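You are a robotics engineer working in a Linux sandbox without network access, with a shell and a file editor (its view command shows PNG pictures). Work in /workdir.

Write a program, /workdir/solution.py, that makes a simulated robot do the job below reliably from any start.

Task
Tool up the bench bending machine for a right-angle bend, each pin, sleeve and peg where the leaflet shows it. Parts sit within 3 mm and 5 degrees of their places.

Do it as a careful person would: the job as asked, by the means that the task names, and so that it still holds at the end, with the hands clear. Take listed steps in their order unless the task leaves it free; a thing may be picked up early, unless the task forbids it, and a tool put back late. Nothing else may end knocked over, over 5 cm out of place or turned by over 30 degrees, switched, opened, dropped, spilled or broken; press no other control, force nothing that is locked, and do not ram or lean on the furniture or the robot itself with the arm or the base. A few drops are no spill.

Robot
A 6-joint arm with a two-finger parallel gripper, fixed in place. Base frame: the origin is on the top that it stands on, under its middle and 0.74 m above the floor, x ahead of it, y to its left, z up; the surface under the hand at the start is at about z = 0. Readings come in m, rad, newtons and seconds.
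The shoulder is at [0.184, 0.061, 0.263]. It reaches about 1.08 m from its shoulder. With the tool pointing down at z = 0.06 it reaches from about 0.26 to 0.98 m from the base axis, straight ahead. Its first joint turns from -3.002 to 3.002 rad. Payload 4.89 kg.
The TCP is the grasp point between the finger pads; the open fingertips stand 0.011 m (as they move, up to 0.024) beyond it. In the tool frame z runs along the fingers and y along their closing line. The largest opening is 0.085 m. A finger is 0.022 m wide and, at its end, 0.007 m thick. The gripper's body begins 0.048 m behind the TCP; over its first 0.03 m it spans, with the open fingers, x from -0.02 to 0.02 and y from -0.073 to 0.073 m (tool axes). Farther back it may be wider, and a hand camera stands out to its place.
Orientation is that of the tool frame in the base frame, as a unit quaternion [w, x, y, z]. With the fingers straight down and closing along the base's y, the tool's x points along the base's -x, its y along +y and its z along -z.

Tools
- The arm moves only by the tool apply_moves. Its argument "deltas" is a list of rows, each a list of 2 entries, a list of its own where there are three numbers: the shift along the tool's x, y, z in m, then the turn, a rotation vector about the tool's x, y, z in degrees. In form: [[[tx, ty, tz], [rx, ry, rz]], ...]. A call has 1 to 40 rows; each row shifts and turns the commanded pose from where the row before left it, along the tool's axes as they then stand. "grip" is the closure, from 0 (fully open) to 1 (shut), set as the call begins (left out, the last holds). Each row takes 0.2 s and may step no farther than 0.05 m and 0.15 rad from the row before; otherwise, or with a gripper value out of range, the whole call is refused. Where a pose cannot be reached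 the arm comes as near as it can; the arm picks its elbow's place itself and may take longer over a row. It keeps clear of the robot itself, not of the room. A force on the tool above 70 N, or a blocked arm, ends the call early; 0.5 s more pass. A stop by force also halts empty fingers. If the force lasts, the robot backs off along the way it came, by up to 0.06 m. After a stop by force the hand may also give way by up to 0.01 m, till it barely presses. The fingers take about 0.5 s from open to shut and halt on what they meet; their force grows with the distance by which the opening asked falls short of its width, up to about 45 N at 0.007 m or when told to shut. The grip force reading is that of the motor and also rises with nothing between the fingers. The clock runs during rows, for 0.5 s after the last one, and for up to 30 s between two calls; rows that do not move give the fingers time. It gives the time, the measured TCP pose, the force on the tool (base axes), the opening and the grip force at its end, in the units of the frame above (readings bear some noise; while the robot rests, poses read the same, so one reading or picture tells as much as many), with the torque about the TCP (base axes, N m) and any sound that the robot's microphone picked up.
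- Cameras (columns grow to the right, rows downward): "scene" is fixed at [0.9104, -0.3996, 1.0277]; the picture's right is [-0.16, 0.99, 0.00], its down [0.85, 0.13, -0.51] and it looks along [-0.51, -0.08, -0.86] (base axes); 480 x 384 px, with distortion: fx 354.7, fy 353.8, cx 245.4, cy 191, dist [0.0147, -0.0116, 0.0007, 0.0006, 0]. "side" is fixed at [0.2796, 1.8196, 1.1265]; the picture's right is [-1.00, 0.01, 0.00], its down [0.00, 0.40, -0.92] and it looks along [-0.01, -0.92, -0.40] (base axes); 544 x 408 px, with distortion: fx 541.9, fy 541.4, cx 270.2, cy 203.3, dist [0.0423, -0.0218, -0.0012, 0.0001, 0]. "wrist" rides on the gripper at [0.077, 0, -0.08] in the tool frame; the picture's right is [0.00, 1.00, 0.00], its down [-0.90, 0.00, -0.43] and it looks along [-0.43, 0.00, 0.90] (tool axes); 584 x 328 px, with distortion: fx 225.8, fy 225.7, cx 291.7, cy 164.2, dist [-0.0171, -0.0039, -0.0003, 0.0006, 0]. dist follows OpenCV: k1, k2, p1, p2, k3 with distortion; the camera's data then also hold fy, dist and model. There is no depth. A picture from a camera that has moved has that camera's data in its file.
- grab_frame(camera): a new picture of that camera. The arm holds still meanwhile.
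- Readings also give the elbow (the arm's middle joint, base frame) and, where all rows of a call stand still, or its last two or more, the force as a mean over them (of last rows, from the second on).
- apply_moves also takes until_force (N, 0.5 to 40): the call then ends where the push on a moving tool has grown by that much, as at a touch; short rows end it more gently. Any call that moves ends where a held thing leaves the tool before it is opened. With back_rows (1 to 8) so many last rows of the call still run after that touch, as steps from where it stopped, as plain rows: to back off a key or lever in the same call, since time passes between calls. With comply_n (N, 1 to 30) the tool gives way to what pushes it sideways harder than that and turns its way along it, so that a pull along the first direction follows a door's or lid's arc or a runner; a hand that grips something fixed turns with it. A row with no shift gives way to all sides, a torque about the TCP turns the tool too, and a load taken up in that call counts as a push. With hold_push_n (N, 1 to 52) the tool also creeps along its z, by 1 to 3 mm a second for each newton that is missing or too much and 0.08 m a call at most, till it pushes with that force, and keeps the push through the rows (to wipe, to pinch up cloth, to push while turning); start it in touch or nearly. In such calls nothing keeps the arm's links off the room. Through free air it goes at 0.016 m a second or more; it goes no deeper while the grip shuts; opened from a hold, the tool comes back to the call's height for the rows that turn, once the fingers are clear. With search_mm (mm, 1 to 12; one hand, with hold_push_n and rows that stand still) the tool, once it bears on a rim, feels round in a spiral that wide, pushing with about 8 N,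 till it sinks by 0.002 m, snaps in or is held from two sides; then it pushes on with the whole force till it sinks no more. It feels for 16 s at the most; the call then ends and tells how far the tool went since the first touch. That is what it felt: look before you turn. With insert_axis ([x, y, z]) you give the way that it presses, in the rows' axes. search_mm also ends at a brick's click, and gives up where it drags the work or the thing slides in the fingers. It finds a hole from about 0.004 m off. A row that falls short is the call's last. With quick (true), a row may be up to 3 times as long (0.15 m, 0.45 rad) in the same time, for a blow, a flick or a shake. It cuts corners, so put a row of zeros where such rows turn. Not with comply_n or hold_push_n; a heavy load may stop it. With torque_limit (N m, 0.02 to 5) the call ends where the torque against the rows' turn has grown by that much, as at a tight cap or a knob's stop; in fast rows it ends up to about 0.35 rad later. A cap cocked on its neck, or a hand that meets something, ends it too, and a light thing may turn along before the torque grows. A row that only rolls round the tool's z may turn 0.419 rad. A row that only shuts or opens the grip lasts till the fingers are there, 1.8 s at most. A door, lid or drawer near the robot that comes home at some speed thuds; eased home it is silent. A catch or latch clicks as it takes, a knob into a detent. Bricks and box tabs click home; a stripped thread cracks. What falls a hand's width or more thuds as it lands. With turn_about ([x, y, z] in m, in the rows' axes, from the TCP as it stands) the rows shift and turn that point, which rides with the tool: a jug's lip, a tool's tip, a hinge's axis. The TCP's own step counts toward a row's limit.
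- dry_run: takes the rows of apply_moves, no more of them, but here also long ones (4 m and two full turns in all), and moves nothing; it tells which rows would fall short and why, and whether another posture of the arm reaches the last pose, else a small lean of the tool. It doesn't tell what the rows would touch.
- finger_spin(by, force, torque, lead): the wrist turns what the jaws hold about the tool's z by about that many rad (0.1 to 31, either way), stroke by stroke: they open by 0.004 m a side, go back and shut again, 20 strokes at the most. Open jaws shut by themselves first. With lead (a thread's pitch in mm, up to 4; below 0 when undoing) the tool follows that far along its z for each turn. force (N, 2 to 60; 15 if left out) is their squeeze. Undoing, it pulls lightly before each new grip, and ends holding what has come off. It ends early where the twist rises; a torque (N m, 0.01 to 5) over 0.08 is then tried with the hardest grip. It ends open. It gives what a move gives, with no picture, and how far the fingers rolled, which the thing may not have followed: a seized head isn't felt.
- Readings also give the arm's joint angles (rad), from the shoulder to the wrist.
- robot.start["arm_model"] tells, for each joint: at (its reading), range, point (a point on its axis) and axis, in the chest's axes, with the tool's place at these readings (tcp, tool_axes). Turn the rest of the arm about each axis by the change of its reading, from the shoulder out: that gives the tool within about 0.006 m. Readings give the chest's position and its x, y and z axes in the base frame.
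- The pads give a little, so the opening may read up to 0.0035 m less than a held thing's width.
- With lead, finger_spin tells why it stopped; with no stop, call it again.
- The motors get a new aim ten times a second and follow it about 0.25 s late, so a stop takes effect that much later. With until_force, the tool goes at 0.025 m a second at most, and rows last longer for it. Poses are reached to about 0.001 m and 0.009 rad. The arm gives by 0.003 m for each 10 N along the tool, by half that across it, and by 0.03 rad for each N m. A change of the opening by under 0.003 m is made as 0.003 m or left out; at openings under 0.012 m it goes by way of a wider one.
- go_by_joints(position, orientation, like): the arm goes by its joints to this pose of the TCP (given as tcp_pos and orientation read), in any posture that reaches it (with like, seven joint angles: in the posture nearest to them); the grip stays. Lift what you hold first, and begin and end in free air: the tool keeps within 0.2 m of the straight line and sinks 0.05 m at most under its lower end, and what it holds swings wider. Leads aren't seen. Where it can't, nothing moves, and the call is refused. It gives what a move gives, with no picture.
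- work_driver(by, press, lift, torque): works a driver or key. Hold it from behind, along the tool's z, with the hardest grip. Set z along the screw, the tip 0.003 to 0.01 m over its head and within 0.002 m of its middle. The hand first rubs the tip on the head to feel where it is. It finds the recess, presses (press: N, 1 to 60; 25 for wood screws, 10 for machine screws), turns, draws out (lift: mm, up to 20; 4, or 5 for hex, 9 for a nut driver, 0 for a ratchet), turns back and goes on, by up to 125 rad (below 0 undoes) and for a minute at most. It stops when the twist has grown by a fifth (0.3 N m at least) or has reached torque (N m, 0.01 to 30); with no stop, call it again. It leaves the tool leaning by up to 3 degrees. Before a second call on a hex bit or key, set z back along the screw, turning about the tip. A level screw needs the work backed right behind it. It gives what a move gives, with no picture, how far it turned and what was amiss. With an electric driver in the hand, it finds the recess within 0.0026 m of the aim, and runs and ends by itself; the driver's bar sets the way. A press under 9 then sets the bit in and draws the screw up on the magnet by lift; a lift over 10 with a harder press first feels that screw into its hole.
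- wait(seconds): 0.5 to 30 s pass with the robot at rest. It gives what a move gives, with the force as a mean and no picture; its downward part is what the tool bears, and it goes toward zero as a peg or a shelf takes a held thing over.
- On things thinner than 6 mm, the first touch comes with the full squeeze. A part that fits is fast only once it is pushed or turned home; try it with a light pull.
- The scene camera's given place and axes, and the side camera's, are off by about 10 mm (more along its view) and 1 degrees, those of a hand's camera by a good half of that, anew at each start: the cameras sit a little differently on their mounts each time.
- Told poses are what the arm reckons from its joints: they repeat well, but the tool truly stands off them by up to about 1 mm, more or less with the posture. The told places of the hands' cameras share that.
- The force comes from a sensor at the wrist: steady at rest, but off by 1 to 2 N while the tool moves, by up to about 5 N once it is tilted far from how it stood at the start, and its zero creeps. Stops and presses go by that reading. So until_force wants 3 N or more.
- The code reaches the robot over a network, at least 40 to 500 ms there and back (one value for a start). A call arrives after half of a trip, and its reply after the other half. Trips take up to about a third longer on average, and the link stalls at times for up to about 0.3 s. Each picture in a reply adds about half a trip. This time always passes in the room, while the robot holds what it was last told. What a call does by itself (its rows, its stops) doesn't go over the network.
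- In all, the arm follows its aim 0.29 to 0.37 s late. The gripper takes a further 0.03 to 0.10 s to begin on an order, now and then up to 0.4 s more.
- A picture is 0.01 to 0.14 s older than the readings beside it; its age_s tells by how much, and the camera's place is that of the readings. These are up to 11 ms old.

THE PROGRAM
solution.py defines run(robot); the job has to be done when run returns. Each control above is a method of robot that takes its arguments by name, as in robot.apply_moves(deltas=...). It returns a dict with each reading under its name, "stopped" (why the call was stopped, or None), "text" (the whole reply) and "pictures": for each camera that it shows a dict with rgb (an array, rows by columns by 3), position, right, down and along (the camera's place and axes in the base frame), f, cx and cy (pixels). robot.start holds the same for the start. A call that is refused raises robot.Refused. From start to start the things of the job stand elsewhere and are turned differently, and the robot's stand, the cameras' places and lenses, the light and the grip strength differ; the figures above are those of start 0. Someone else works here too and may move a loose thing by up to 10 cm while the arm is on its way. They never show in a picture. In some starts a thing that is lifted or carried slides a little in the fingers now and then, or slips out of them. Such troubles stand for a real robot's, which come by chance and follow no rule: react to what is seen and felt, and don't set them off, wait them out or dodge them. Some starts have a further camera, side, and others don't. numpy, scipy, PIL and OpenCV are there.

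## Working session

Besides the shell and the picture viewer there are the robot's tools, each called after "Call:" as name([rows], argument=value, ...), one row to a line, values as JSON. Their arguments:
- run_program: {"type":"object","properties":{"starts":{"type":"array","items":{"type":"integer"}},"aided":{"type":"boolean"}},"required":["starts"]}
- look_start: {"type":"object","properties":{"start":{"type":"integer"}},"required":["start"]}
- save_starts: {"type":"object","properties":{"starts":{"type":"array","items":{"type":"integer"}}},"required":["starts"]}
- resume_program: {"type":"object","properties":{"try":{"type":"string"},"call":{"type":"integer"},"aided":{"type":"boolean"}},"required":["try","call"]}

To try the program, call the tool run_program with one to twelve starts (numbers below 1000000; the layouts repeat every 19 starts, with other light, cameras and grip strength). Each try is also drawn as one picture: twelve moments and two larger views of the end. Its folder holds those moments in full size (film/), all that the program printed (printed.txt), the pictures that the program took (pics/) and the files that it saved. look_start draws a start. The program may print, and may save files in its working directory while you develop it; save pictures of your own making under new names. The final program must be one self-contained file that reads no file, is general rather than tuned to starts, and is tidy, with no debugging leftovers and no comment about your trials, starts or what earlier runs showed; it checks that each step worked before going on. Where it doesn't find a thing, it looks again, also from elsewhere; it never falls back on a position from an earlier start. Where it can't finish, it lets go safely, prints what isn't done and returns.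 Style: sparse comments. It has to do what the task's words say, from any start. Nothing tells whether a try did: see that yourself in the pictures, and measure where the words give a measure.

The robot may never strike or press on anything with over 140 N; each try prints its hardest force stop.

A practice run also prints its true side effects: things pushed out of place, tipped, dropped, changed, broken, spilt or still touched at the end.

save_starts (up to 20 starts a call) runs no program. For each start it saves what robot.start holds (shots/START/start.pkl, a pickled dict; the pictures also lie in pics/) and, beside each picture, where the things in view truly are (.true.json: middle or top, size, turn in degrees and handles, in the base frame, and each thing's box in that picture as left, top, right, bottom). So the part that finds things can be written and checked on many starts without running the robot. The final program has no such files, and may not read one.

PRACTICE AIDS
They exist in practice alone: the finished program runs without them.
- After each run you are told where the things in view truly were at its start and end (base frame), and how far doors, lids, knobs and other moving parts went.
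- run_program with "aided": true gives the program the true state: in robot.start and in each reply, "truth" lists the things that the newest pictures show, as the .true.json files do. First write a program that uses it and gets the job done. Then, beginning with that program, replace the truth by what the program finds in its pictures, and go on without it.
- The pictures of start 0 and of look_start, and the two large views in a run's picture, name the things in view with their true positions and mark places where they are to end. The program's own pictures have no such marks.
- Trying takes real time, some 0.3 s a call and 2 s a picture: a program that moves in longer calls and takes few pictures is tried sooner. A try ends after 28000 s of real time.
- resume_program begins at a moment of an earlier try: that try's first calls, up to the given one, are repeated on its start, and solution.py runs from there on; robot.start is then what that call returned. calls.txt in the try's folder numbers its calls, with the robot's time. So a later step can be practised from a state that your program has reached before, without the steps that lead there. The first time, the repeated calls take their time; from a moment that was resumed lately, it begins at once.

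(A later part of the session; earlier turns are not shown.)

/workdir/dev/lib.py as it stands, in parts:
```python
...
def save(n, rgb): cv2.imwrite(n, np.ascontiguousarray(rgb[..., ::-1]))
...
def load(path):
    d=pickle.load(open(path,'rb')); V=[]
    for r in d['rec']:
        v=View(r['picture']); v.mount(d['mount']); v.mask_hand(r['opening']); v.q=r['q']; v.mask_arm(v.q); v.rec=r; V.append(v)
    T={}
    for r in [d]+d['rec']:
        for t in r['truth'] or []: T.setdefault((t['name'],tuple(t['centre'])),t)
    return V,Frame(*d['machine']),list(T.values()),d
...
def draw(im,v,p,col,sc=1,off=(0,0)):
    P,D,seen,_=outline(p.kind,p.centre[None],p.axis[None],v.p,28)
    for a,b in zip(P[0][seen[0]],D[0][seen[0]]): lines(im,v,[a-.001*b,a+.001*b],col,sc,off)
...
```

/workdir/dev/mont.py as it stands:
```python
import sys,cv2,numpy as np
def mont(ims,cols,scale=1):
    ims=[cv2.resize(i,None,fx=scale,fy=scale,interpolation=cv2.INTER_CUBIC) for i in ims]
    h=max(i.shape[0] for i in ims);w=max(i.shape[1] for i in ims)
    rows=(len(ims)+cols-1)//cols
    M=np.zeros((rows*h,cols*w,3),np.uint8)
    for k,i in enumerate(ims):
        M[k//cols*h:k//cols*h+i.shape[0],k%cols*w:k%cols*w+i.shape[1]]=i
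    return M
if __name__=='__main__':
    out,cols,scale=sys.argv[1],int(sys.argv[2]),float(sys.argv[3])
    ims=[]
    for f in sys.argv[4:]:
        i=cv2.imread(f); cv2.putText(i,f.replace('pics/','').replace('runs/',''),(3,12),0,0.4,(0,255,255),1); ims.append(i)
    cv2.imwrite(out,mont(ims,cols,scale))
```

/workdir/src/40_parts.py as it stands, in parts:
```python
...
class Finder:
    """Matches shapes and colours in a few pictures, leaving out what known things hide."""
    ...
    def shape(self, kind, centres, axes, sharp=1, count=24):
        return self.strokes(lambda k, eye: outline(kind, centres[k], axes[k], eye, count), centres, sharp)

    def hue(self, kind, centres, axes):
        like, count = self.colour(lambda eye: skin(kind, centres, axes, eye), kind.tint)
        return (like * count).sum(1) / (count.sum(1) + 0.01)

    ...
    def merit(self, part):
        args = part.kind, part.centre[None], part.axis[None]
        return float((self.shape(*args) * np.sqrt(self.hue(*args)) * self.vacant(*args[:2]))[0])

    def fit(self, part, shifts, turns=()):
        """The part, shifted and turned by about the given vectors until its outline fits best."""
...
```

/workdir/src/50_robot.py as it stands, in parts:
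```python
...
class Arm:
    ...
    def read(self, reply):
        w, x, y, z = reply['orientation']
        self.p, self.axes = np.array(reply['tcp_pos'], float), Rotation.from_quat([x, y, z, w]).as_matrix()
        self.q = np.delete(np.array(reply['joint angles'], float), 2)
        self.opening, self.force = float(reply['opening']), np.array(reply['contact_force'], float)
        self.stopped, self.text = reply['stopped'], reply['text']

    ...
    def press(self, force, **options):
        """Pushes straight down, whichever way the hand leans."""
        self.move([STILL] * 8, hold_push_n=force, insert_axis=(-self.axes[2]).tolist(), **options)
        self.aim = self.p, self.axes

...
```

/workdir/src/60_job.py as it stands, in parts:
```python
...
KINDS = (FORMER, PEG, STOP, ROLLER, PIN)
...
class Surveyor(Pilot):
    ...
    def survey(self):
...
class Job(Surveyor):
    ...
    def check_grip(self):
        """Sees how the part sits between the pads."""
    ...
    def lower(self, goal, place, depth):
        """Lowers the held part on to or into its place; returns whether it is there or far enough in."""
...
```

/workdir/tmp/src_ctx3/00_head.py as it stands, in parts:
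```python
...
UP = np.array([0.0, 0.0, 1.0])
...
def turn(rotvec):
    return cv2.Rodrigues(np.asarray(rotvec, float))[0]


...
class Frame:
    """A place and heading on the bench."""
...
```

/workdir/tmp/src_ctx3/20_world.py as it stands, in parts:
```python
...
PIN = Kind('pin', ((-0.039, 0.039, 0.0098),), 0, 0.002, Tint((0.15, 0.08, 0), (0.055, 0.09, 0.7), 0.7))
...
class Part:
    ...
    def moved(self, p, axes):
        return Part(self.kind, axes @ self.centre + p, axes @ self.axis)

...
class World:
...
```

View /workdir/runs/017_start45/film.png

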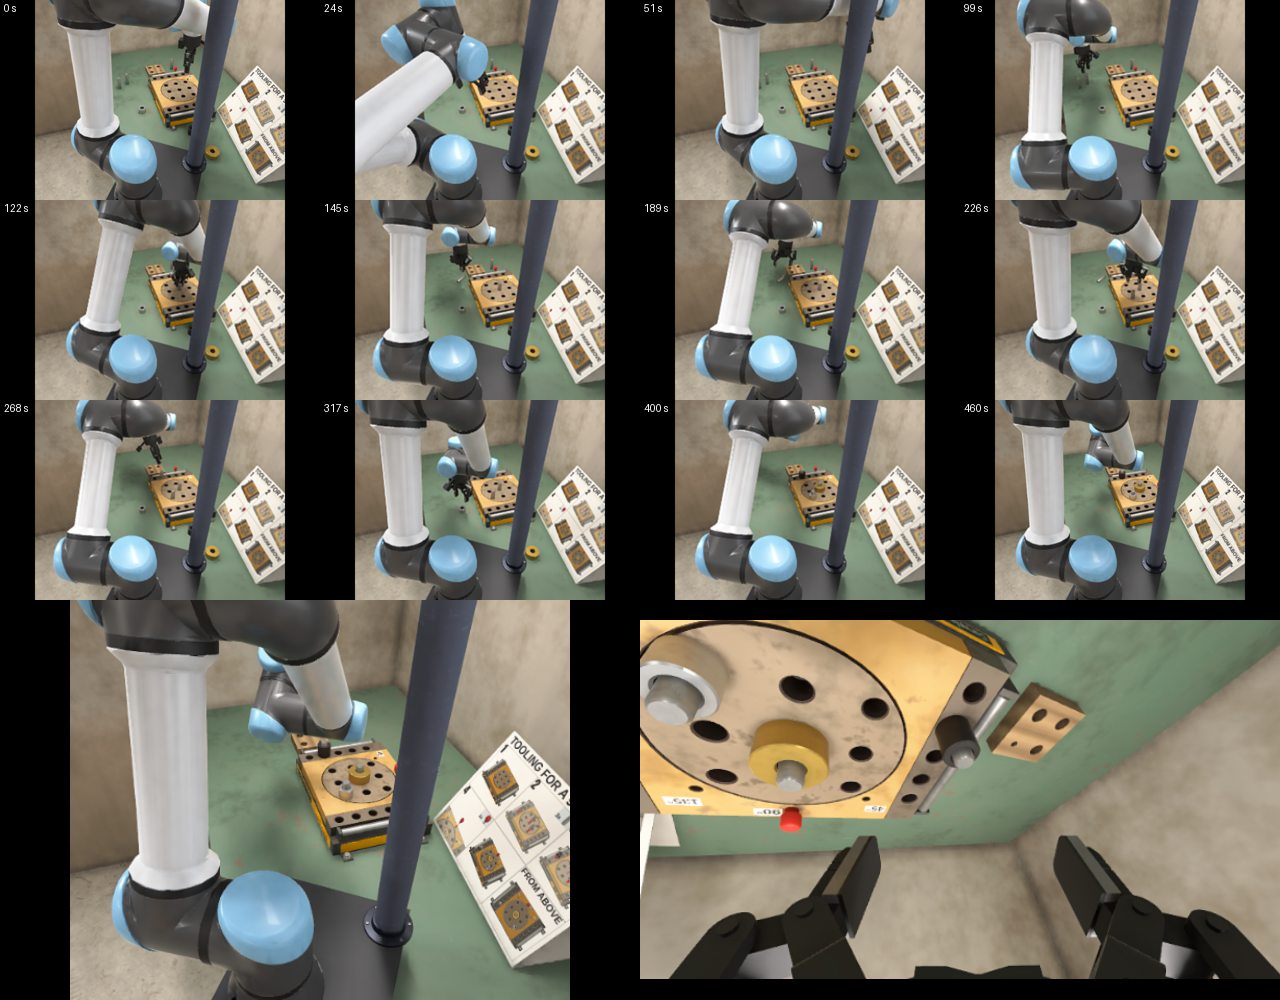

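```bash
cd /workdir && ls runs/017_start45; for s in 38 39 48; do echo == $s; grep -n -B5 -A9 "in the way" runs/017_start$s/log.txt | grep -v "look_at\|forget_moved" | cut -c1-170 | head -14; done
```

```text
calls.txt
film
film.png
log.txt
pics
printed.txt
solution.py
survey.pkl
== 38
86- 373  approach(former@[ 372.9 -248.1   15. ] ax[ 0. -0.  1.], cost 0.0 lean 0 )
87- 380   flip_wrist([-1.012  0.181  2.426  2.607  1.571  0.82 ]) -> None p[ 511.  -218.9  395.8] o0.0823
89- 384  approach -> former@[ 373.1 -249.    15. ] ax[0. 0. 1.] 
90- 388   follow stopped [ 373.1 -248.8   42.1] stopped in row 4: the force on the tool changed by as much as was asked; the commanded pose now lies on the ro
91: 391  pick(former@[ 373.1 -249.    15. ] ax[0. 0. 1.], cost 0.0 lean 0 ) !! Trouble('something is in the way of the fingers')
92- 391  examine(former@[ 373.1 -249.    15. ] ax[0. 0. 1.])
94- 403   seek(large former, True, [ 0.373 -0.249  0.015], 0.05) -> [0.3954, former@[ 420.9 -278.2   15. ] ax[0. 0. 1.]] 
95- 403  examine -> former@[ 420.9 -278.2   15. ] ax[0. 0. 1.] 
96: 403 advance(large former on the centre pin, 0) !! Trouble('something is in the way of the fingers')
97- 403 advance(large former on the centre pin, 1)
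98- 403  approach(former@[ 420.9 -278.2   15. ] ax[0. 0. 1.], cost 0.0 lean 0 )
100- 408  approach -> former@[ 420.4 -278.1   15. ] ax[0. 0. 1.] 
101- 423  pick(former@[ 420.4 -278.1   15. ] ax[0. 0. 1.], cost 0.0 lean 0 ) -> None p[ 420.7 -277.8  101.7] o0.0577
102- 423  put(former@[ 258.5 -403.7   87. ] ax[0. 0. 1.], cost 0.1 lean 0 , 0.048)
== 39
54- 294 advance(stop sleeve on the pin in the left rail, 0)
55- 296  approach(sleeve@[-154.4 -423.3   19. ] ax[0. 0. 1.], cost 1.1 lean 45 )
57- 304  approach -> sleeve@[-154.6 -423.6   19. ] ax[0. 0. 1.] 
58- 311   follow stopped [-151.3 -425.4   28.7] stopped in row 7: the force on the tool changed by as much as was asked; the commanded pose now lies on the ro
59: 316  pick(sleeve@[-154.6 -423.6   19. ] ax[0. 0. 1.], cost 1.1 lean 45 ) !! Trouble('something is in the way of the fingers')
60- 316  examine(sleeve@[-154.6 -423.6   19. ] ax[0. 0. 1.])
62- 327   seek(stop sleeve, True, [-0.155 -0.424  0.019], 0.05) -> [0.5112, sleeve@[-101.9 -411.1   19. ] ax[0. 0. 1.]] 
63- 327  examine -> sleeve@[-101.9 -411.1   19. ] ax[0. 0. 1.] 
64: 327 advance(stop sleeve on the pin in the left rail, 0) !! Trouble('something is in the way of the fingers')
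65- 327 advance(stop sleeve on the pin in the left rail, 1)
66- 328  approach(sleeve@[-101.9 -411.1   19. ] ax[0. 0. 1.], cost 0.9 lean 37 )
68- 340  approach -> sleeve@[-101.9 -410.7   19. ] ax[0. 0. 1.] 
69- 358  pick(sleeve@[-101.9 -410.7   19. ] ax[0. 0. 1.], cost 0.9 lean 37 ) -> None p[ -53.5 -447.1  110. ] o0.0377
70- 358  put(sleeve@[ 266.5 -683.5   91. ] ax[0. 0. 1.], cost 0.1 lean 37 , 0.048)
== 48
63- 286 advance(stop sleeve on the pin in the left rail, 0)
64- 287  approach(sleeve@[ 109.1 -229.2   19. ] ax[0. 0. 1.], cost 2.2 lean 37 )
66- 296  approach -> sleeve@[ 109.8 -230.6   19. ] ax[0. 0. 1.] 
67- 301   follow stopped [ 110.  -241.6   58.8] stopped in row 4: the force on the tool changed by as much as was asked; the commanded pose now lies on the ro
68: 305  pick(sleeve@[ 109.8 -230.6   19. ] ax[0. 0. 1.], cost 2.2 lean 37 ) !! Trouble('something is in the way of the fingers')
69- 305  examine(sleeve@[ 109.8 -230.6   19. ] ax[0. 0. 1.])
71- 319   seek(stop sleeve, True, [ 0.11  -0.231  0.019], 0.05) -> [0.4432, sleeve@[  56.  -242.1   19. ] ax[0. 0. 1.]] 
72- 319  examine -> sleeve@[  56.  -242.1   19. ] ax[0. 0. 1.] 
73: 319 advance(stop sleeve on the pin in the left rail, 0) !! Trouble('something is in the way of the fingers')
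74- 319 advance(stop sleeve on the pin in the left rail, 1)
75- 319  approach(sleeve@[  56.  -242.1   19. ] ax[0. 0. 1.], cost 1.6 lean 37 )
77- 327  approach -> sleeve@[  56.6 -242.4   19. ] ax[0. 0. 1.] 
78- 344  pick(sleeve@[  56.6 -242.4   19. ] ax[0. 0. 1.], cost 1.6 lean 37 ) -> None p[  87.9 -297.2  111.9] o0.0380
79- 344  put(sleeve@[606. -53.  91.] ax[0. 0. 1.], cost 0.2 lean 37 , 0.048)
```

```bash
cd /workdir && grep -v "forget_moved\|holder()" runs/017_start43/log.txt | sed -n 14,75p | cut -c1-165; grep -B4 -A6 "fingers missed" runs/017_start43/log.txt | cut -c1-165 | head -12
```

```text
 180 advance(pin in the centre of the turntable, 0)
 181  approach(pin@[ 476.9 -712.2   39. ] ax[0. 0. 1.], cost 0.0 lean 0 )
 186  approach -> pin@[ 478.  -712.4   39. ] ax[0. 0. 1.] 
 197  pick(pin@[ 478.  -712.4   39. ] ax[0. 0. 1.], cost 0.0 lean 0 ) -> None p[ 478.1 -712.8  119.5] o0.0197
 197  put(pin@[ 146.9 -527.8   81. ] ax[0. 0. 1.], cost 0.1 lean 0 , 0.03)
 204    believed pin@[ 0.   0.  33.7] ax[-0.  0. -1.] o0.0197
 205    merit check_grip 0.13 pin@[ 148.1 -524.5  137.1] ax[-0.04 -0.24  0.97]
 205    merit check_grip 0.07 pin@[ 146.  -532.   139.7] ax[ 0.   -0.01  1.  ]
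 205    merit check_grip 0.13 pin@[ 148.1 -524.5  137.1] ax[-0.04 -0.24  0.97]
 205   check_grip() -> None pin@[ 4.2  0.  37.8] ax[-0.24  0.   -0.97] v16
 210    follow stopped [ 148.1 -523.8  168. ] stopped in row 2: the force on the tool changed by as much as was asked; the commanded pose now lies on the ro
 210   lower(pin@[ 146.9 -527.8   81. ] ax[0. 0. 1.], cost 0.0 lean -14 , 0.03) -> False off [ 0.3 -1.  49.3] f[ 0.  2. -1.]
 213    believed pin@[ 4.2  0.  37.8] ax[-0.24  0.   -0.97] o0.0197
 214    merit check_grip 0.09 pin@[ 146.8 -527.5  141.3] ax[-0.01 -0.06  1.  ]
 214    merit check_grip 0.08 pin@[ 146.1 -531.3  140.7] ax[ 0. -0.  1.]
 214    merit check_grip 0.08 pin@[ 146.1 -531.3  140.7] ax[ 0. -0.  1.]
 214   check_grip() -> None pin@[ 4.2  0.  37.8] ax[-0.24  0.   -0.97] v17
 217    follow stopped [ 147.7 -522.9  167.6] stopped in row 2: the force on the tool changed by as much as was asked; the commanded pose now lies on the ro
 217   lower(pin@[ 146.9 -527.8   81. ] ax[0. 0. 1.], cost 0.0 lean -14 , 0.03) -> False off [-0.1 -0.1 48.9] f[ 1.  2. -2.]
 222    believed pin@[ 4.2  0.  37.8] ax[-0.24  0.   -0.97] o0.0197
 223    merit check_grip 0.17 pin@[ 147.8 -528.   134.5] ax[0.01 0.06 1.  ]
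 223    merit check_grip 0.08 pin@[ 146.7 -530.2  141.7] ax[-0.  0.  1.]
 223    merit check_grip 0.17 pin@[ 147.8 -528.   134.5] ax[0.01 0.06 1.  ]
 223   check_grip() -> None pin@[ 5.   0.  44.7] ax[-0.19  0.   -0.98] v18
 228    follow stopped [ 147.4 -524.4  168.3] stopped in row 2: the force on the tool changed by as much as was asked; the commanded pose now lies on the ro
 228   lower(pin@[ 146.9 -527.8   81. ] ax[0. 0. 1.], cost 0.0 lean -10 , 0.03) -> False off [-0.1 -0.1 42.5] f[ 0.  1. -1.]
 230  put(pin@[ 146.9 -527.8   81. ] ax[0. 0. 1.], cost 0.1 lean 0 , 0.03) !! Trouble('it would not go in')
 230 advance(pin in the centre of the turntable, 0) !! Trouble('it would not go in')
 237 rise(0.05) -> None p[ 147.8 -523.6  235.2] o0.0197
 237 set_down()
 237  put(pin@[ 339.8 -384.9   39. ] ax[0. 0. 1.], cost 0.1 lean -10 , 0)
 242    believed pin@[ 5.   0.  44.7] ax[-0.19  0.   -0.98] o0.0197
 243    merit check_grip 0.28 pin@[ 340.8 -386.2   57.6] ax[-0.04  0.1   0.99]
 243    merit check_grip 0.07 pin@[ 340.5 -384.9   72.2] ax[-0. -0.  1.]
 243    merit check_grip 0.28 pin@[ 340.8 -386.2   57.6] ax[-0.04  0.1   0.99]
 243   check_grip() -> None pin@[ 4.8  0.  55.6] ax[-0.08  0.   -1.  ] v19
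 256    follow stopped [ 339.9 -386.1   96.8] stopped in row 1: the force on the tool changed by as much as was asked; the commanded pose now lies on the ro
 256   lower(pin@[ 339.8 -384.9   39. ] ax[0. 0. 1.], cost 0.0 lean -4 , 0) -> True off [-0.  -0.7  2. ] f[ 1.  0. -1.]
 258  put -> pin@[ 339.8 -384.9   39. ] ax[0. 0. 1.] 
 258 set_down -> pin@[ 339.8 -384.9   39. ] ax[0. 0. 1.] 
 258 verify(pin@[ 339.8 -384.9   39. ] ax[0. 0. 1.])
 259  merit verify 0.39 pin@[ 339.9 -385.1   39.1] ax[0. 0. 1.]
 259 advance(pin in the centre of the turntable, 1)
 259  approach(pin@[ 339.8 -384.9   39. ] ax[0. 0. 1.], cost 0.0 lean 0 )
 263  approach -> pin@[ 339.9 -385.    39. ] ax[0. 0. 1.] 
 273   follow stopped [ 339.8 -384.5  111.6] stopped in row 3: the held thing left the tool; the commanded pose is now the measured one
 273  pick(pin@[ 339.9 -385.    39. ] ax[0. 0. 1.], cost 0.0 lean 0 ) !! Trouble('it slipped out of the fingers')
 273 advance(pin in the centre of the turntable, 1) !! Trouble('it slipped out of the fingers')
 280 rise(0.1) -> None p[ 339.1 -384.1  211.6] o0.0200
 280 search([ 0.34  -0.385  0.112])
 297  look_at(arr(111, 3), [0.25, 0.35], 4, arr(111,)) -> [v22, v23, v24, v25] p[ 436.4 -395.3  210.7] o0.0853
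 300  seek(pin, False, [ 0.34  -0.385  0.112], 0.32, []) -> [0.364, pin@[ 338.8 -385.2   39. ] ax[0. 0. 1.]] 
 300  examine(pin@[ 338.8 -385.2   39. ] ax[0. 0. 1.])
 314   look_at(arr(4, 3), [0.17, 0.27], 3, pin@[ 338.8 -385.2   39. ] ax[0. 0. 1.]) -> [v26, v27, v28] p[ 341.2 -367.6  131.8] o0.0853
 315   seek(pin, True, [ 0.339 -0.385  0.039], 0.05) -> [0.417, pin@[ 338.6 -385.    39. ] ax[ 0. -0.  1.]] 
 315  examine -> pin@[ 338.6 -385.    39. ] ax[ 0. -0.  1.] 
 315 advance(pin in the centre of the turntable, 2)
 315  approach(pin@[ 469.9 -643.1   39. ] ax[0. 0. 1.], cost 0.0 lean 0 )
 321  approach -> pin@[ 470.7 -643.3   39. ] ax[0. 0. 1.] 
 332  pick(pin@[ 470.7 -643.3   39. ] ax[0. 0. 1.], cost 0.0 lean 0 ) -> None p[ 470.8 -642.8  119.1] o0.0200
 332  put(pin@[ 146.9 -527.8   81. ] ax[0. 0. 1.], cost 0.1 lean 0 , 0.03)
 338    believed pin@[-0.3  0.  34.4] ax[ 0. -0. -1.] o0.0200
 467  approach(roller@[ 105.4 -233.7   15. ] ax[0. 0. 1.], cost 1.3 lean 29 )
 473   flip_wrist([-1.738  0.154  2.346  1.996  1.718 -0.26 ]) -> None p[ 517.7 -292.7  389.3] o0.0621
 478   forget_moved([v41]) -> [] p[ 112.  -284.5  110.9] o0.0621
 478  approach -> roller@[ 105.5 -233.6   15. ] ax[0. 0. 1.] 
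 492  pick(roller@[ 105.5 -233.6   15. ] ax[0. 0. 1.], cost 1.3 lean 29 ) !! Trouble('the fingers missed')
 492  examine(roller@[ 105.5 -233.6   15. ] ax[0. 0. 1.])
 507   look_at(arr(4, 3), [0.17, 0.27], 3, roller@[ 105.5 -233.6   15. ] ax[0. 0. 1.]) -> [v42, v43, v44] p[  79.4 -310.6  152.9] o0.0853
 507   seek(bright roller, True, [ 0.105 -0.234  0.015], 0.05) -> [0, None] 
 507 advance(bright roller on the front right pin, 0) !! Trouble('the fingers missed')
 507 search([ 0.079 -0.311  0.153])
 521  look_at(arr(94, 3), [0.25, 0.35], 4, arr(94,)) -> [v45, v46, v47, v48] p[ 230.1 -475.2  176.7] o0.0853
 521  holder() -> [0, None] 
```

```bash
cd /workdir && export OMP_NUM_THREADS=1 OPENBLAS_NUM_THREADS=1 && cat > dev/grips.py <<'E'
import re,glob,sys
def grips(pat):
    out=[]
    for f in sorted(glob.glob('/workdir/runs/%s/log.txt'%pat)):
        L=open(f).read().split('\n')
        for i,l in enumerate(L):
            if 'believed' in l:
                j=next(j for j in range(i,len(L)) if 'check_grip()' in L[j])
                if '!!' in L[j]: continue
                v=int(L[j].split(' v')[-1]); k=next((k for k in range(j,min(j+6,len(L))) if ' lower(' in L[k]),None)
                num=lambda s:[float(x) for x in re.findall(r'-?\d+\.?\d*',s)]
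                out.append(dict(run=f[:-8],v=v,name=l.split('believed ')[1].split('@')[0],b=num(l.split('@')[1])[:6],a=num(L[j].split('@')[1])[:6],m=L[j-1].split()[3],
                  off=k and 'off' in L[k] and num(L[k].split('off')[1])[:3],ok=k and 'True' in L[k],press=sum(' press(' in x for x in L[j:k or j])))
    return out
if __name__=='__main__':
    G=grips(sys.argv[1]); print(len(G))
    for g in G:
        d=[round(a-b,2) for a,b in zip(g['a'],g['b'])]
        if abs(d[0])>1.5 or abs(d[2])>1.5 or abs(d[3])>.01 or g['press'] or not g['ok'] or abs(g['off'][2])>2.5 or float(g['m'])<.15: print(g['run'][-7:],g['v'],g['name'],g['b'][0],g['b'][2],'d',d[0],d[2],d[3],'m',g['m'],g['off'],g['ok'],g['press'])
E
python3 dev/grips.py '017*'; cat > tmp/a.py <<'E'
exec(open('/workdir/dev/lib.py').read())
V,M,T,d=load('runs/017_start43/survey.pkl')
K={k.name:k for k in KINDS}
ims=[]
for n in (16,17,19,30):
    v=V[n]; h=v.rec['held']; p=Part(K[h[0]],h[1],h[2]).moved(v.rec['p'],v.rec['axes'])
    im=cv2.resize(v.rgb[140:300,222:362],None,fx=3,fy=3,interpolation=cv2.INTER_CUBIC).copy()
    if n in (16,30): draw(im,v,p,(255,0,255),3,(222,140))
    ims.append(im)
save('tmp/a.png',np.hstack(ims))
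E
python3 tmp/a.py
```

```text
76
start38 38 le peg -0.1 28.3 d -0.8 0.2 0.0 m 0.20 [1.2, -0.9, -0.4] True 2
start39 38 le peg -0.6 28.4 d -0.7 0.5 0.0 m 0.24 [-1.3, -2.1, 0.8] True 1
start40 22 pin -0.1 33.8 d -1.4 1.6 0.0 m 0.17 [0.4, -0.4, -1.2] True 0
start40 25 sleeve -1.0 11.9 d -1.2 1.9 0.0 m 0.19 [0.8, 0.5, -1.2] True 0
start40 34 le peg -0.5 27.6 d -0.5 0.8 0.0 m 0.26 [-0.3, -1.6, -0.8] True 2
start41 16 pin -0.1 34.0 d -2.0 1.3 0.0 m 0.25 [-0.4, -1.7, -0.6] True 0
start41 28 roller -5.9 17.5 d 1.4 -2.0 0.07 m 0.47 [0.9, -0.6, 2.2] True 1
start41 34 le peg -0.2 27.7 d -1.5 1.4 0.0 m 0.23 [0.0, -3.8, 0.2] True 1
start43 16 pin 0.0 33.7 d 4.2 4.1 -0.24 m 0.13 [0.3, -1.0, 49.3] False 0
start43 17 pin 4.2 37.8 d 0.0 0.0 0.0 m 0.08 [-0.1, -0.1, 48.9] False 0
start43 18 pin 4.2 37.8 d 0.8 6.9 0.05 m 0.17 [-0.1, -0.1, 42.5] False 0
start43 19 pin 5.0 44.7 d -0.2 10.9 0.11 m 0.28 [-0.0, -0.7, 2.0] True 0
start43 53 roller -0.4 20.8 d 1.4 -2.6 0.0 m 0.47 [-0.4, 0.0, 2.8] True 0
start44 16 pin -0.4 33.6 d 1.1 2.3 0.0 m 0.25 [0.3, -0.5, -1.1] True 0
start44 22 pin -0.5 33.8 d -0.7 1.9 0.0 m 0.18 [0.3, 0.1, -0.7] True 0
start44 42 le peg -4.2 30.6 d -0.3 0.8 0.0 m 0.21 [-1.0, -0.2, -0.3] True 1
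start45 16 pin 0.2 34.3 d 0.1 3.2 0.0 m 0.28 [-0.6, -0.1, -1.3] True 0
start45 27 pin 3.6 33.7 d -1.1 3.9 0.0 m 0.23 [0.4, -0.3, -1.4] True 0
start45 30 pin -15.4 38.7 d 1.6 -2.5 0.0 m 0.40 [-0.1, -0.4, 2.9] True 0
start45 45 le peg -0.1 27.8 d -2.6 2.8 0.0 m 0.25 [-0.7, -0.8, 0.3] True 0
start46 38 pin 14.6 39.3 d -2.4 3.2 0.0 m 0.36 [-0.9, -0.6, -0.2] True 0
start46 41 sleeve 0.5 11.2 d -1.2 2.2 0.0 m 0.29 [-0.6, -0.4, -1.9] True 0
start46 47 former -1.8 9.6 d 1.7 -2.0 0.0 m 0.29 [0.0, 0.0, 0.3] True 0
start46 53 le peg 0.1 27.8 d -0.6 0.8 0.0 m 0.22 [0.5, -0.8, -1.3] True 2
start47 16 pin 0.4 34.4 d -4.2 1.3 0.05 m 0.18 [-3.7, 1.3, -3.3] True 1
start47 28 sleeve -2.7 9.8 d 2.3 -3.0 0.04 m 0.24 [-0.4, -2.0, 1.9] True 1
start47 34 former -9.0 14.9 d -4.0 11.4 0.0 m 0.30 [1.0, -0.8, -2.5] True 2
start47 37 le peg -0.3 27.9 d -0.5 0.4 0.0 m 0.25 [-0.3, 0.0, -0.6] True 1
start48 25 pin 12.4 43.2 d 0.3 -2.9 0.0 m 0.35 [0.7, -0.2, 2.6] True 0
start48 35 roller -0.7 13.0 d -2.1 2.3 0.0 m 0.17 [0.5, 0.3, -0.1] True 0
start48 38 former -0.1 6.8 d -0.7 5.4 0.0 m 0.21 [0.6, -0.1, -1.3] True 0
start48 41 le peg 0.2 4.2 d -2.1 0.8 0.06 m 0.16 [-0.2, -0.1, -0.4] True 0
start48 44 le peg 6.3 12.3 d -2.1 2.4 0.0 m 0.15 [0.1, 0.2, -0.8] True 0
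start48 47 le peg -6.6 27.1 d -1.6 1.7 0.0 m 0.33 [-0.0, -0.7, -0.5] True 0
```

View /workdir/tmp/a.png

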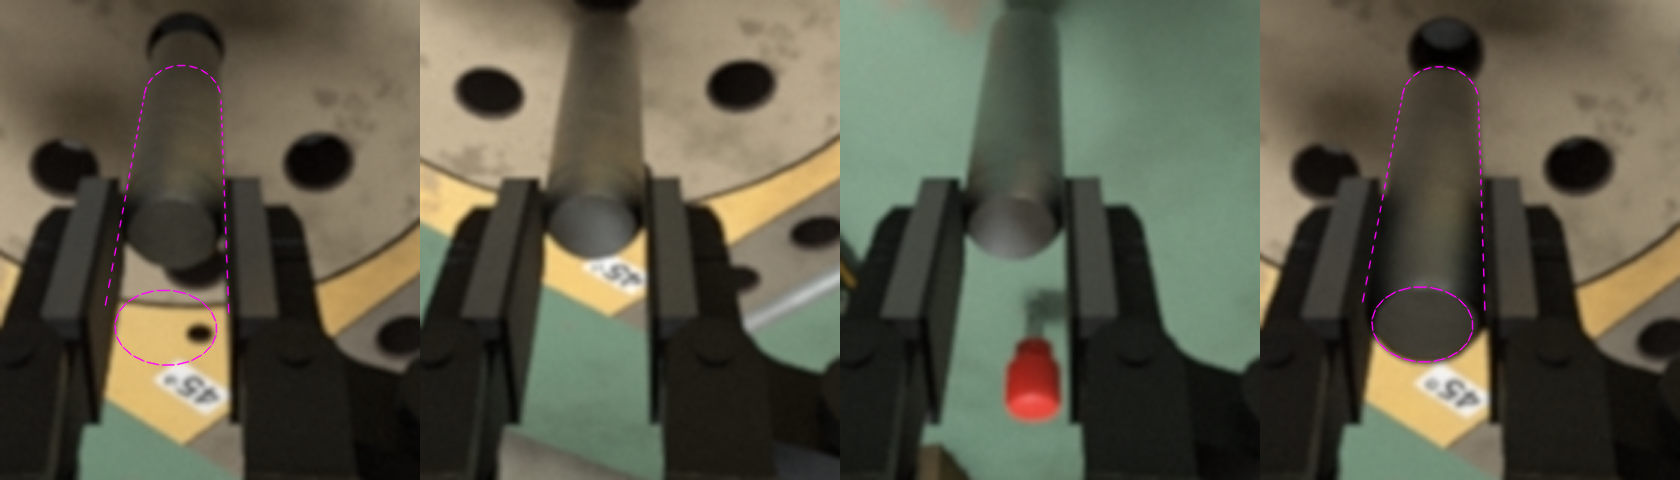

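```bash
cd /workdir && export OMP_NUM_THREADS=1 OPENBLAS_NUM_THREADS=1 && cat >> dev/lib.py <<'E'
KN={k.name:k for k in KINDS}
def world_at(v,M):
    w=World(M); w.ceiling=0; r=v.rec
    w.parts=[Part(KN[n],c,a) for n,c,a in r['parts']]
    w.holder=r['holder'] and Frame(*r['holder']); w.leaflet=r['leaflet'] and Frame(*r['leaflet'])
    return w
def fmt(p): return 'None' if p is None else '%s@%s ax%s'%(p.kind.name[-6:],(p.centre*1000).round(1),p.axis.round(2))
E
cat > tmp/b.py <<'E'
exec(open('/workdir/dev/lib.py').read())
from grips import grips
def in_hand(self, part, p, axes):
    closing = axes[:, 1]
    ahead = np.cross(closing, UP)
    def likeliest(turns, shifts):
        spins = np.array([turn(angle * closing) for angle in turns])
        centres = ((spins @ (part.centre - p))[:, None] + p + shifts.reshape(-1, 3)).reshape(-1, 3)
        ways = np.repeat(spins @ part.axis, len(centres) // len(spins), 0)
        k = np.argmax(self.shape(part.kind, centres, ways, 0, 16) * np.sqrt(self.hue(part.kind, centres, ways)))
        return Part(part.kind, centres[k], ways[k])
    drops = np.arange(-0.002, 0.032, 0.001)[:, None] * -UP
    kept = self.fit(part, 0.0004 * ahead)
    slid = self.fit(likeliest([0], drops), 0.001 * UP)
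    turned = likeliest(np.arange(-15, 16) * 0.08, drops[::2] + np.arange(-7, 8)[:, None, None] * 0.002 * ahead)
    turned = self.fit(turned, [0.002 * ahead, 0.002 * UP], 0.05 * closing)
    return [(self.merit(x), x) for x in (kept, slid, turned)]
last=None
for g in grips('017*'):
    if g['run']!=last: V,M,T,d=load(g['run']+'/survey.pkl'); last=g['run']
    v=V[g['v']]; r=v.rec; h=r['held']; held=Part(KN[h[0]],h[1],h[2])
    if g['run'][-2:]=='43' and g['v'] in (17,18,19): held=Part(PIN,[0,0,.0337],[0,0,-1])
    part=held.moved(r['p'],r['axes'])
    f=Finder([v],world_at(v,M),d['bench']); t=time.time()
    o=in_hand(f,part,r['p'],r['axes']); ahead=np.cross(r['axes'][:,1],UP)
    # truth from seat
    a=np.array(g['a'][:3])/1000; tw=r['axes']@(a-held.centre)-np.array(g['off'])/1000
    print(g['run'][-2:],g['v'],g['name'][-4:],'true %5.1f %5.1f |'%(tw@ahead*1000,tw[2]*1000),' | '.join('%.2f %5.1f %5.1f %3d'%(m,(x.centre-part.centre)@ahead*1000,(x.centre-part.centre)[2]*1000,np.degrees(np.arcsin(np.cross(part.axis,x.axis)@r['axes'][:,1]))) for m,x in o))
E
python3 tmp/b.py
```

```text
38 16 pin true  -0.7   0.5 | 0.25   0.1   0.0   0 | 0.25   0.0   0.2   0 | 0.29   0.5  -1.3   1
38 19 pin true  -0.1   0.5 | 0.27   0.1   0.0   0 | 0.27   0.0   0.0   0 | 0.26   1.0  -1.4   1
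38 22 pin true  -0.5   0.5 | 0.20   0.7   0.0   0 | 0.22   0.0   0.8   0 | 0.24  -0.5   1.2   0
38 25 eeve true   0.2  -0.3 | 0.27   0.4   0.0   0 | 0.28   0.0   0.2   0 | 0.30   1.8   1.1  -6
38 28 ller true  -0.3  -1.0 | 0.21  -0.2   0.0   0 | 0.21   0.0  -0.3   0 | 0.22  -0.8   0.3  -3
38 35 rmer true  -0.4   0.1 | 0.22   0.4   0.0   0 | 0.23   0.0   0.5   0 | 0.21   0.0  -0.2  -3
38 38  peg true  -0.0   0.2 | 0.12   0.3   0.0   0 | 0.18   0.0   1.6   0 | 0.15   7.9  -5.0 -31
39 16 pin true  -0.6  -0.2 | 0.21  -0.8   0.0   0 | 0.29   0.0  -0.9   0 | 0.29   0.6  -1.6   0
39 19 pin true  -0.6  -0.2 | 0.13  -0.7   0.0   0 | 0.16   0.0  -1.6   0 | 0.14  40.3   2.9 -48
39 22 pin true  -1.1   0.1 | 0.21  -0.1   0.0   0 | 0.21   0.0  -0.2   0 | 0.16  23.6   8.2 -41
39 29 eeve true   0.7   0.1 | 0.28   0.4   0.0   0 | 0.31   0.0   1.6   0 | 0.33  -0.8   2.1   1
39 32 ller true   0.1  -0.2 | 0.32   0.2   0.0   0 | 0.32   0.0   0.3   0 | 0.32   0.1   0.2   0
39 35 rmer true   0.6   0.0 | 0.18  -0.1   0.0   0 | 0.18   0.0  -0.1   0 | 0.23   3.4  -1.9 -19
39 38  peg true   0.2  -1.3 | 0.23   0.3   0.0   0 | 0.23   0.0   0.4   0 | 0.23   6.2   9.1 -44
40 16 pin true  -0.9   0.0 | 0.29  -0.2   0.0   0 | 0.29   0.0  -0.3   0 | 0.24   5.5  -6.0   5
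40 19 pin true  -0.9  -0.1 | 0.21   0.2   0.0   0 | 0.21   0.0   0.2   0 | 0.19   6.1  -8.5   5
40 22 pin true   0.8  -0.4 | 0.18  -0.3   0.0   0 | 0.17   0.0  -0.3   0 | 0.16  36.3  -3.2 -40
40 25 eeve true   0.3  -0.7 | 0.19  -0.5   0.0   0 | 0.20   0.0  -0.7   0 | 0.23  -0.7  -0.3  -3
40 28 ller true   0.1  -0.1 | 0.40   0.4   0.0   0 | 0.41   0.0   0.4   0 | 0.33  -0.2   0.6  -4
40 31 rmer true   0.0   0.1 | 0.37  -0.4   0.0   0 | 0.35   0.0  -0.2   0 | 0.37   0.5  -0.2  -4
40 34  peg true  -1.1  -0.0 | 0.26  -0.2   0.0   0 | 0.26   0.0  -0.5   0 | 0.25  36.8 -15.3 -49
41 16 pin true   0.3  -0.7 | 0.24   0.6   0.0   0 | 0.23   0.0   0.6   0 | 0.23  38.6   0.0 -45
41 19 pin true  -0.6  -1.9 | 0.20  -0.8   0.0   0 | 0.21   0.0  -0.9   0 | 0.17  34.6  -5.5 -37
41 22 pin true  -0.9  -0.0 | 0.17   0.1   0.0   0 | 0.18   0.0   0.2   0 | 0.15  39.9   0.7 -47
41 25 eeve true   0.4  -1.0 | 0.21   0.4   0.0   0 | 0.14   0.0  -2.0   0 | 0.22   3.1 -22.6   1
41 28 ller true  -1.1   0.2 | 0.37  -0.2   0.0   0 | 0.37   0.0  -0.1   0 | 0.48   1.4   1.7 -10
41 31 rmer true   0.1  -0.5 | 0.27  -0.4   0.0   0 | 0.25   0.0  -0.7   0 | 0.27  -0.0  -0.2   0
41 34  peg true  -2.1  -1.6 | 0.23  -0.0   0.0   0 | 0.23   0.0  -0.5   0 | 0.21  19.7 -25.9 -32
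43 16 pin true  -5.1 -53.4 | 0.04   0.6   0.0   0 | 0.16   0.0 -22.6   0 | 0.14  29.9 -18.0 -43
43 17 pin true  -3.2 -53.9 | 0.03  -0.3   0.0   0 | 0.13   0.0 -20.3   0 | 0.26  32.9 -17.9 -36
43 18 pin true  -2.3 -54.4 | 0.05  -0.4   0.0   0 | 0.13   0.0 -20.0   0 | 0.19  30.5 -15.1 -37
43 19 pin true  -1.2 -24.4 | 0.02  -0.0   0.0   0 | 0.20   0.0 -20.5   0 | 0.24  32.1 -15.7 -40
43 30 pin true  -0.0  -0.1 | 0.18   0.2   0.0   0 | 0.18   0.0   0.2   0 | 0.19  37.9  -1.8 -44
43 33 pin true  -0.0  -0.1 | 0.22  -0.1   0.0   0 | 0.22   0.0  -0.3   0 | 0.22   0.9  -1.9   1
43 36 pin true   0.3  -0.1 | 0.22  -0.4   0.0   0 | 0.22   0.0  -0.6   0 | 0.20   3.2  -4.7   2
43 39 eeve true  -1.1  -0.3 | 0.17  -0.2   0.0   0 | 0.21   0.0  -1.0   0 | 0.17   5.0  -3.0 -17
43 53 ller true   0.4   0.1 | 0.38   0.5   0.0   0 | 0.46   0.0   3.0   0 | 0.49   1.1   2.3  -3
43 56 rmer true  -0.7  -0.2 | 0.33  -0.2   0.0   0 | 0.29   0.0  -0.5   0 | 0.45  -1.6   0.7   5
43 59  peg true   0.8  -0.8 | 0.15   0.1   0.0   0 | 0.18   0.0   1.8   0 | 0.22  14.1   0.4 -39
44 16 pin true  -1.6  -1.2 | 0.09  -1.3   0.0   0 | 0.22   0.0  -3.3   0 | 0.19  27.4 -15.0 -20
44 19 pin true   0.1   0.0 | 0.17   0.5   0.0   0 | 0.17   0.0   0.6   0 | 0.14  27.5  10.2 -40
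44 22 pin true   0.5  -1.2 | 0.15  -0.6   0.0   0 | 0.19   0.0  -1.2   0 | 0.13  26.0  -1.8 -33
44 25 eeve true   0.3  -0.2 | 0.20  -0.4   0.0   0 | 0.19   0.0   0.0   0 | 0.21  -1.9 -24.8  12
44 36 ller true  -0.1  -0.2 | 0.22  -0.3   0.0   0 | 0.24   0.0  -0.5   0 | 0.24   0.0  -0.6   0
44 39 rmer true   0.2  -1.4 | 0.35  -0.6   0.0   0 | 0.32   0.0  -0.8   0 | 0.37  -0.5   0.2   2
44 42  peg true  -0.8  -0.5 | 0.20  -0.4   0.0   0 | 0.21   0.0  -0.7   0 | 0.20  35.1 -13.9 -49
45 16 pin true   0.3  -1.9 | 0.14  -1.4   0.0   0 | 0.26   0.0  -3.1   0 | 0.13  36.9  -6.8 -42
45 27 pin true   1.3  -2.3 | 0.17  -1.6   0.0   0 | 0.23   0.0  -2.4   0 | 0.26  -0.6  -2.6   1
45 30 pin true   0.6   0.0 | 0.34   0.1   0.0   0 | 0.36   0.0   0.9   0 | 0.43  -8.9   3.3  14
45 36 eeve true   0.4  -0.0 | 0.29  -0.0   0.0   0 | 0.29   0.0  -0.6   0 | 0.30  -0.2  -0.6   1
45 39 ller true   0.8  -0.1 | 0.21  -0.2   0.0   0 | 0.23   0.0  -0.6   0 | 0.24   0.7  -1.5   0
45 42 rmer true   0.3  -0.4 | 0.31  -0.1   0.0   0 | 0.34   0.0  -1.6   0 | 0.33   0.9  -1.6  -5
45 45  peg true   1.6  -3.1 | 0.23   0.1   0.0   0 | 0.23   0.0  -0.0   0 | 0.27   4.9   7.9 -35
46 32 pin true   0.2  -0.1 | 0.25   0.1   0.0   0 | 0.25   0.0  -0.1   0 | 0.20  38.0  -0.9 -45
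46 35 pin true   0.4   0.3 | 0.16  -0.1   0.0   0 | 0.17   0.0  -0.3   0 | 0.20  37.1  -2.1 -40
46 38 pin true   2.9  -0.4 | 0.15   0.6   0.0   0 | 0.26   0.0  -0.4   0 | 0.37   5.8  -0.9   2
46 41 eeve true   1.0   0.1 | 0.26  -0.6   0.0   0 | 0.29   0.0  -0.6   0 | 0.30   1.2  -1.3   0
46 44 ller true   0.4  -0.0 | 0.35  -0.4   0.0   0 | 0.33   0.0   0.9   0 | 0.39  -4.2  -0.8  15
46 47 rmer true  -0.8   2.2 | 0.23  -0.1   0.0   0 | 0.24   0.0   0.2   0 | 0.28  -0.4   2.1   0
46 53  peg true  -0.1   0.5 | 0.20  -0.1   0.0   0 | 0.19   0.0  -0.3   0 | 0.19  -0.3   7.2 -32
47 16 pin true   0.3   2.0 | 0.17   0.4   0.0   0 | 0.18   0.0   0.7   0 | 0.14  41.4   5.9 -49
47 22 pin true   0.3  -0.1 | 0.25   0.6   0.0   0 | 0.27   0.0   0.5   0 | 0.17  33.5  -2.7 -36
47 25 pin true   0.0   0.2 | 0.27   0.2   0.0   0 | 0.27   0.0   0.2   0 | 0.17  29.6  -4.7 -30
47 28 eeve true   2.1   1.9 | 0.18  -0.2   0.0   0 | 0.17   0.0   1.3   0 | 0.24   6.6 -37.4 -23
47 31 ller true  -0.4  -0.1 | 0.26  -0.4   0.0   0 | 0.26   0.0  -0.5   0 | 0.27  -0.4  -0.5  -3
47 34 rmer true  -3.2  -9.4 | 0.12  -1.0   0.0   0 | 0.29   0.0 -17.3   0 | 0.33   2.3 -20.4 -12
47 37  peg true   0.4   0.2 | 0.25   0.2   0.0   0 | 0.25   0.0   0.2   0 | 0.16  13.1 -17.0 -31
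48 19 pin true  -0.2  -0.7 | 0.22  -0.1   0.0   0 | 0.24   0.0  -0.5   0 | 0.18  38.5  -0.3 -46
48 22 pin true   0.3   0.4 | 0.29   0.3   0.0   0 | 0.29   0.0   0.5   0 | 0.24   8.5 -10.1   6
48 25 pin true  -2.1  -0.5 | 0.29   0.5   0.0   0 | 0.28   0.0   1.8   0 | 0.39   4.8  -0.2   8
48 32 eeve true   0.5  -1.1 | 0.17   0.2   0.0   0 | 0.16   0.0  -2.3   0 | 0.19   0.8   1.2  -2
48 35 ller true   1.2  -2.4 | 0.15  -0.0   0.0   0 | 0.22   0.0  -2.7   0 | 0.20   3.8  -6.7   1
48 38 rmer true   0.1  -4.1 | 0.08  -1.5   0.0   0 | 0.17   0.0  -5.2   0 | 0.21   1.2  -6.1   0
48 41  peg true   2.3  -0.4 | 0.13   0.5   0.0   0 | 0.13   0.0   0.8   0 | 0.14  -5.3 -13.8 -30
48 44  peg true   2.8  -0.2 | 0.14   0.3   0.0   0 | 0.14   0.0   0.0   0 | 0.12  12.8  -6.1  -2
48 47  peg true  -1.0  -1.8 | 0.31   0.1   0.0   0 | 0.18   0.0 -11.3   0 | 0.33 -12.7 -20.9  18
```

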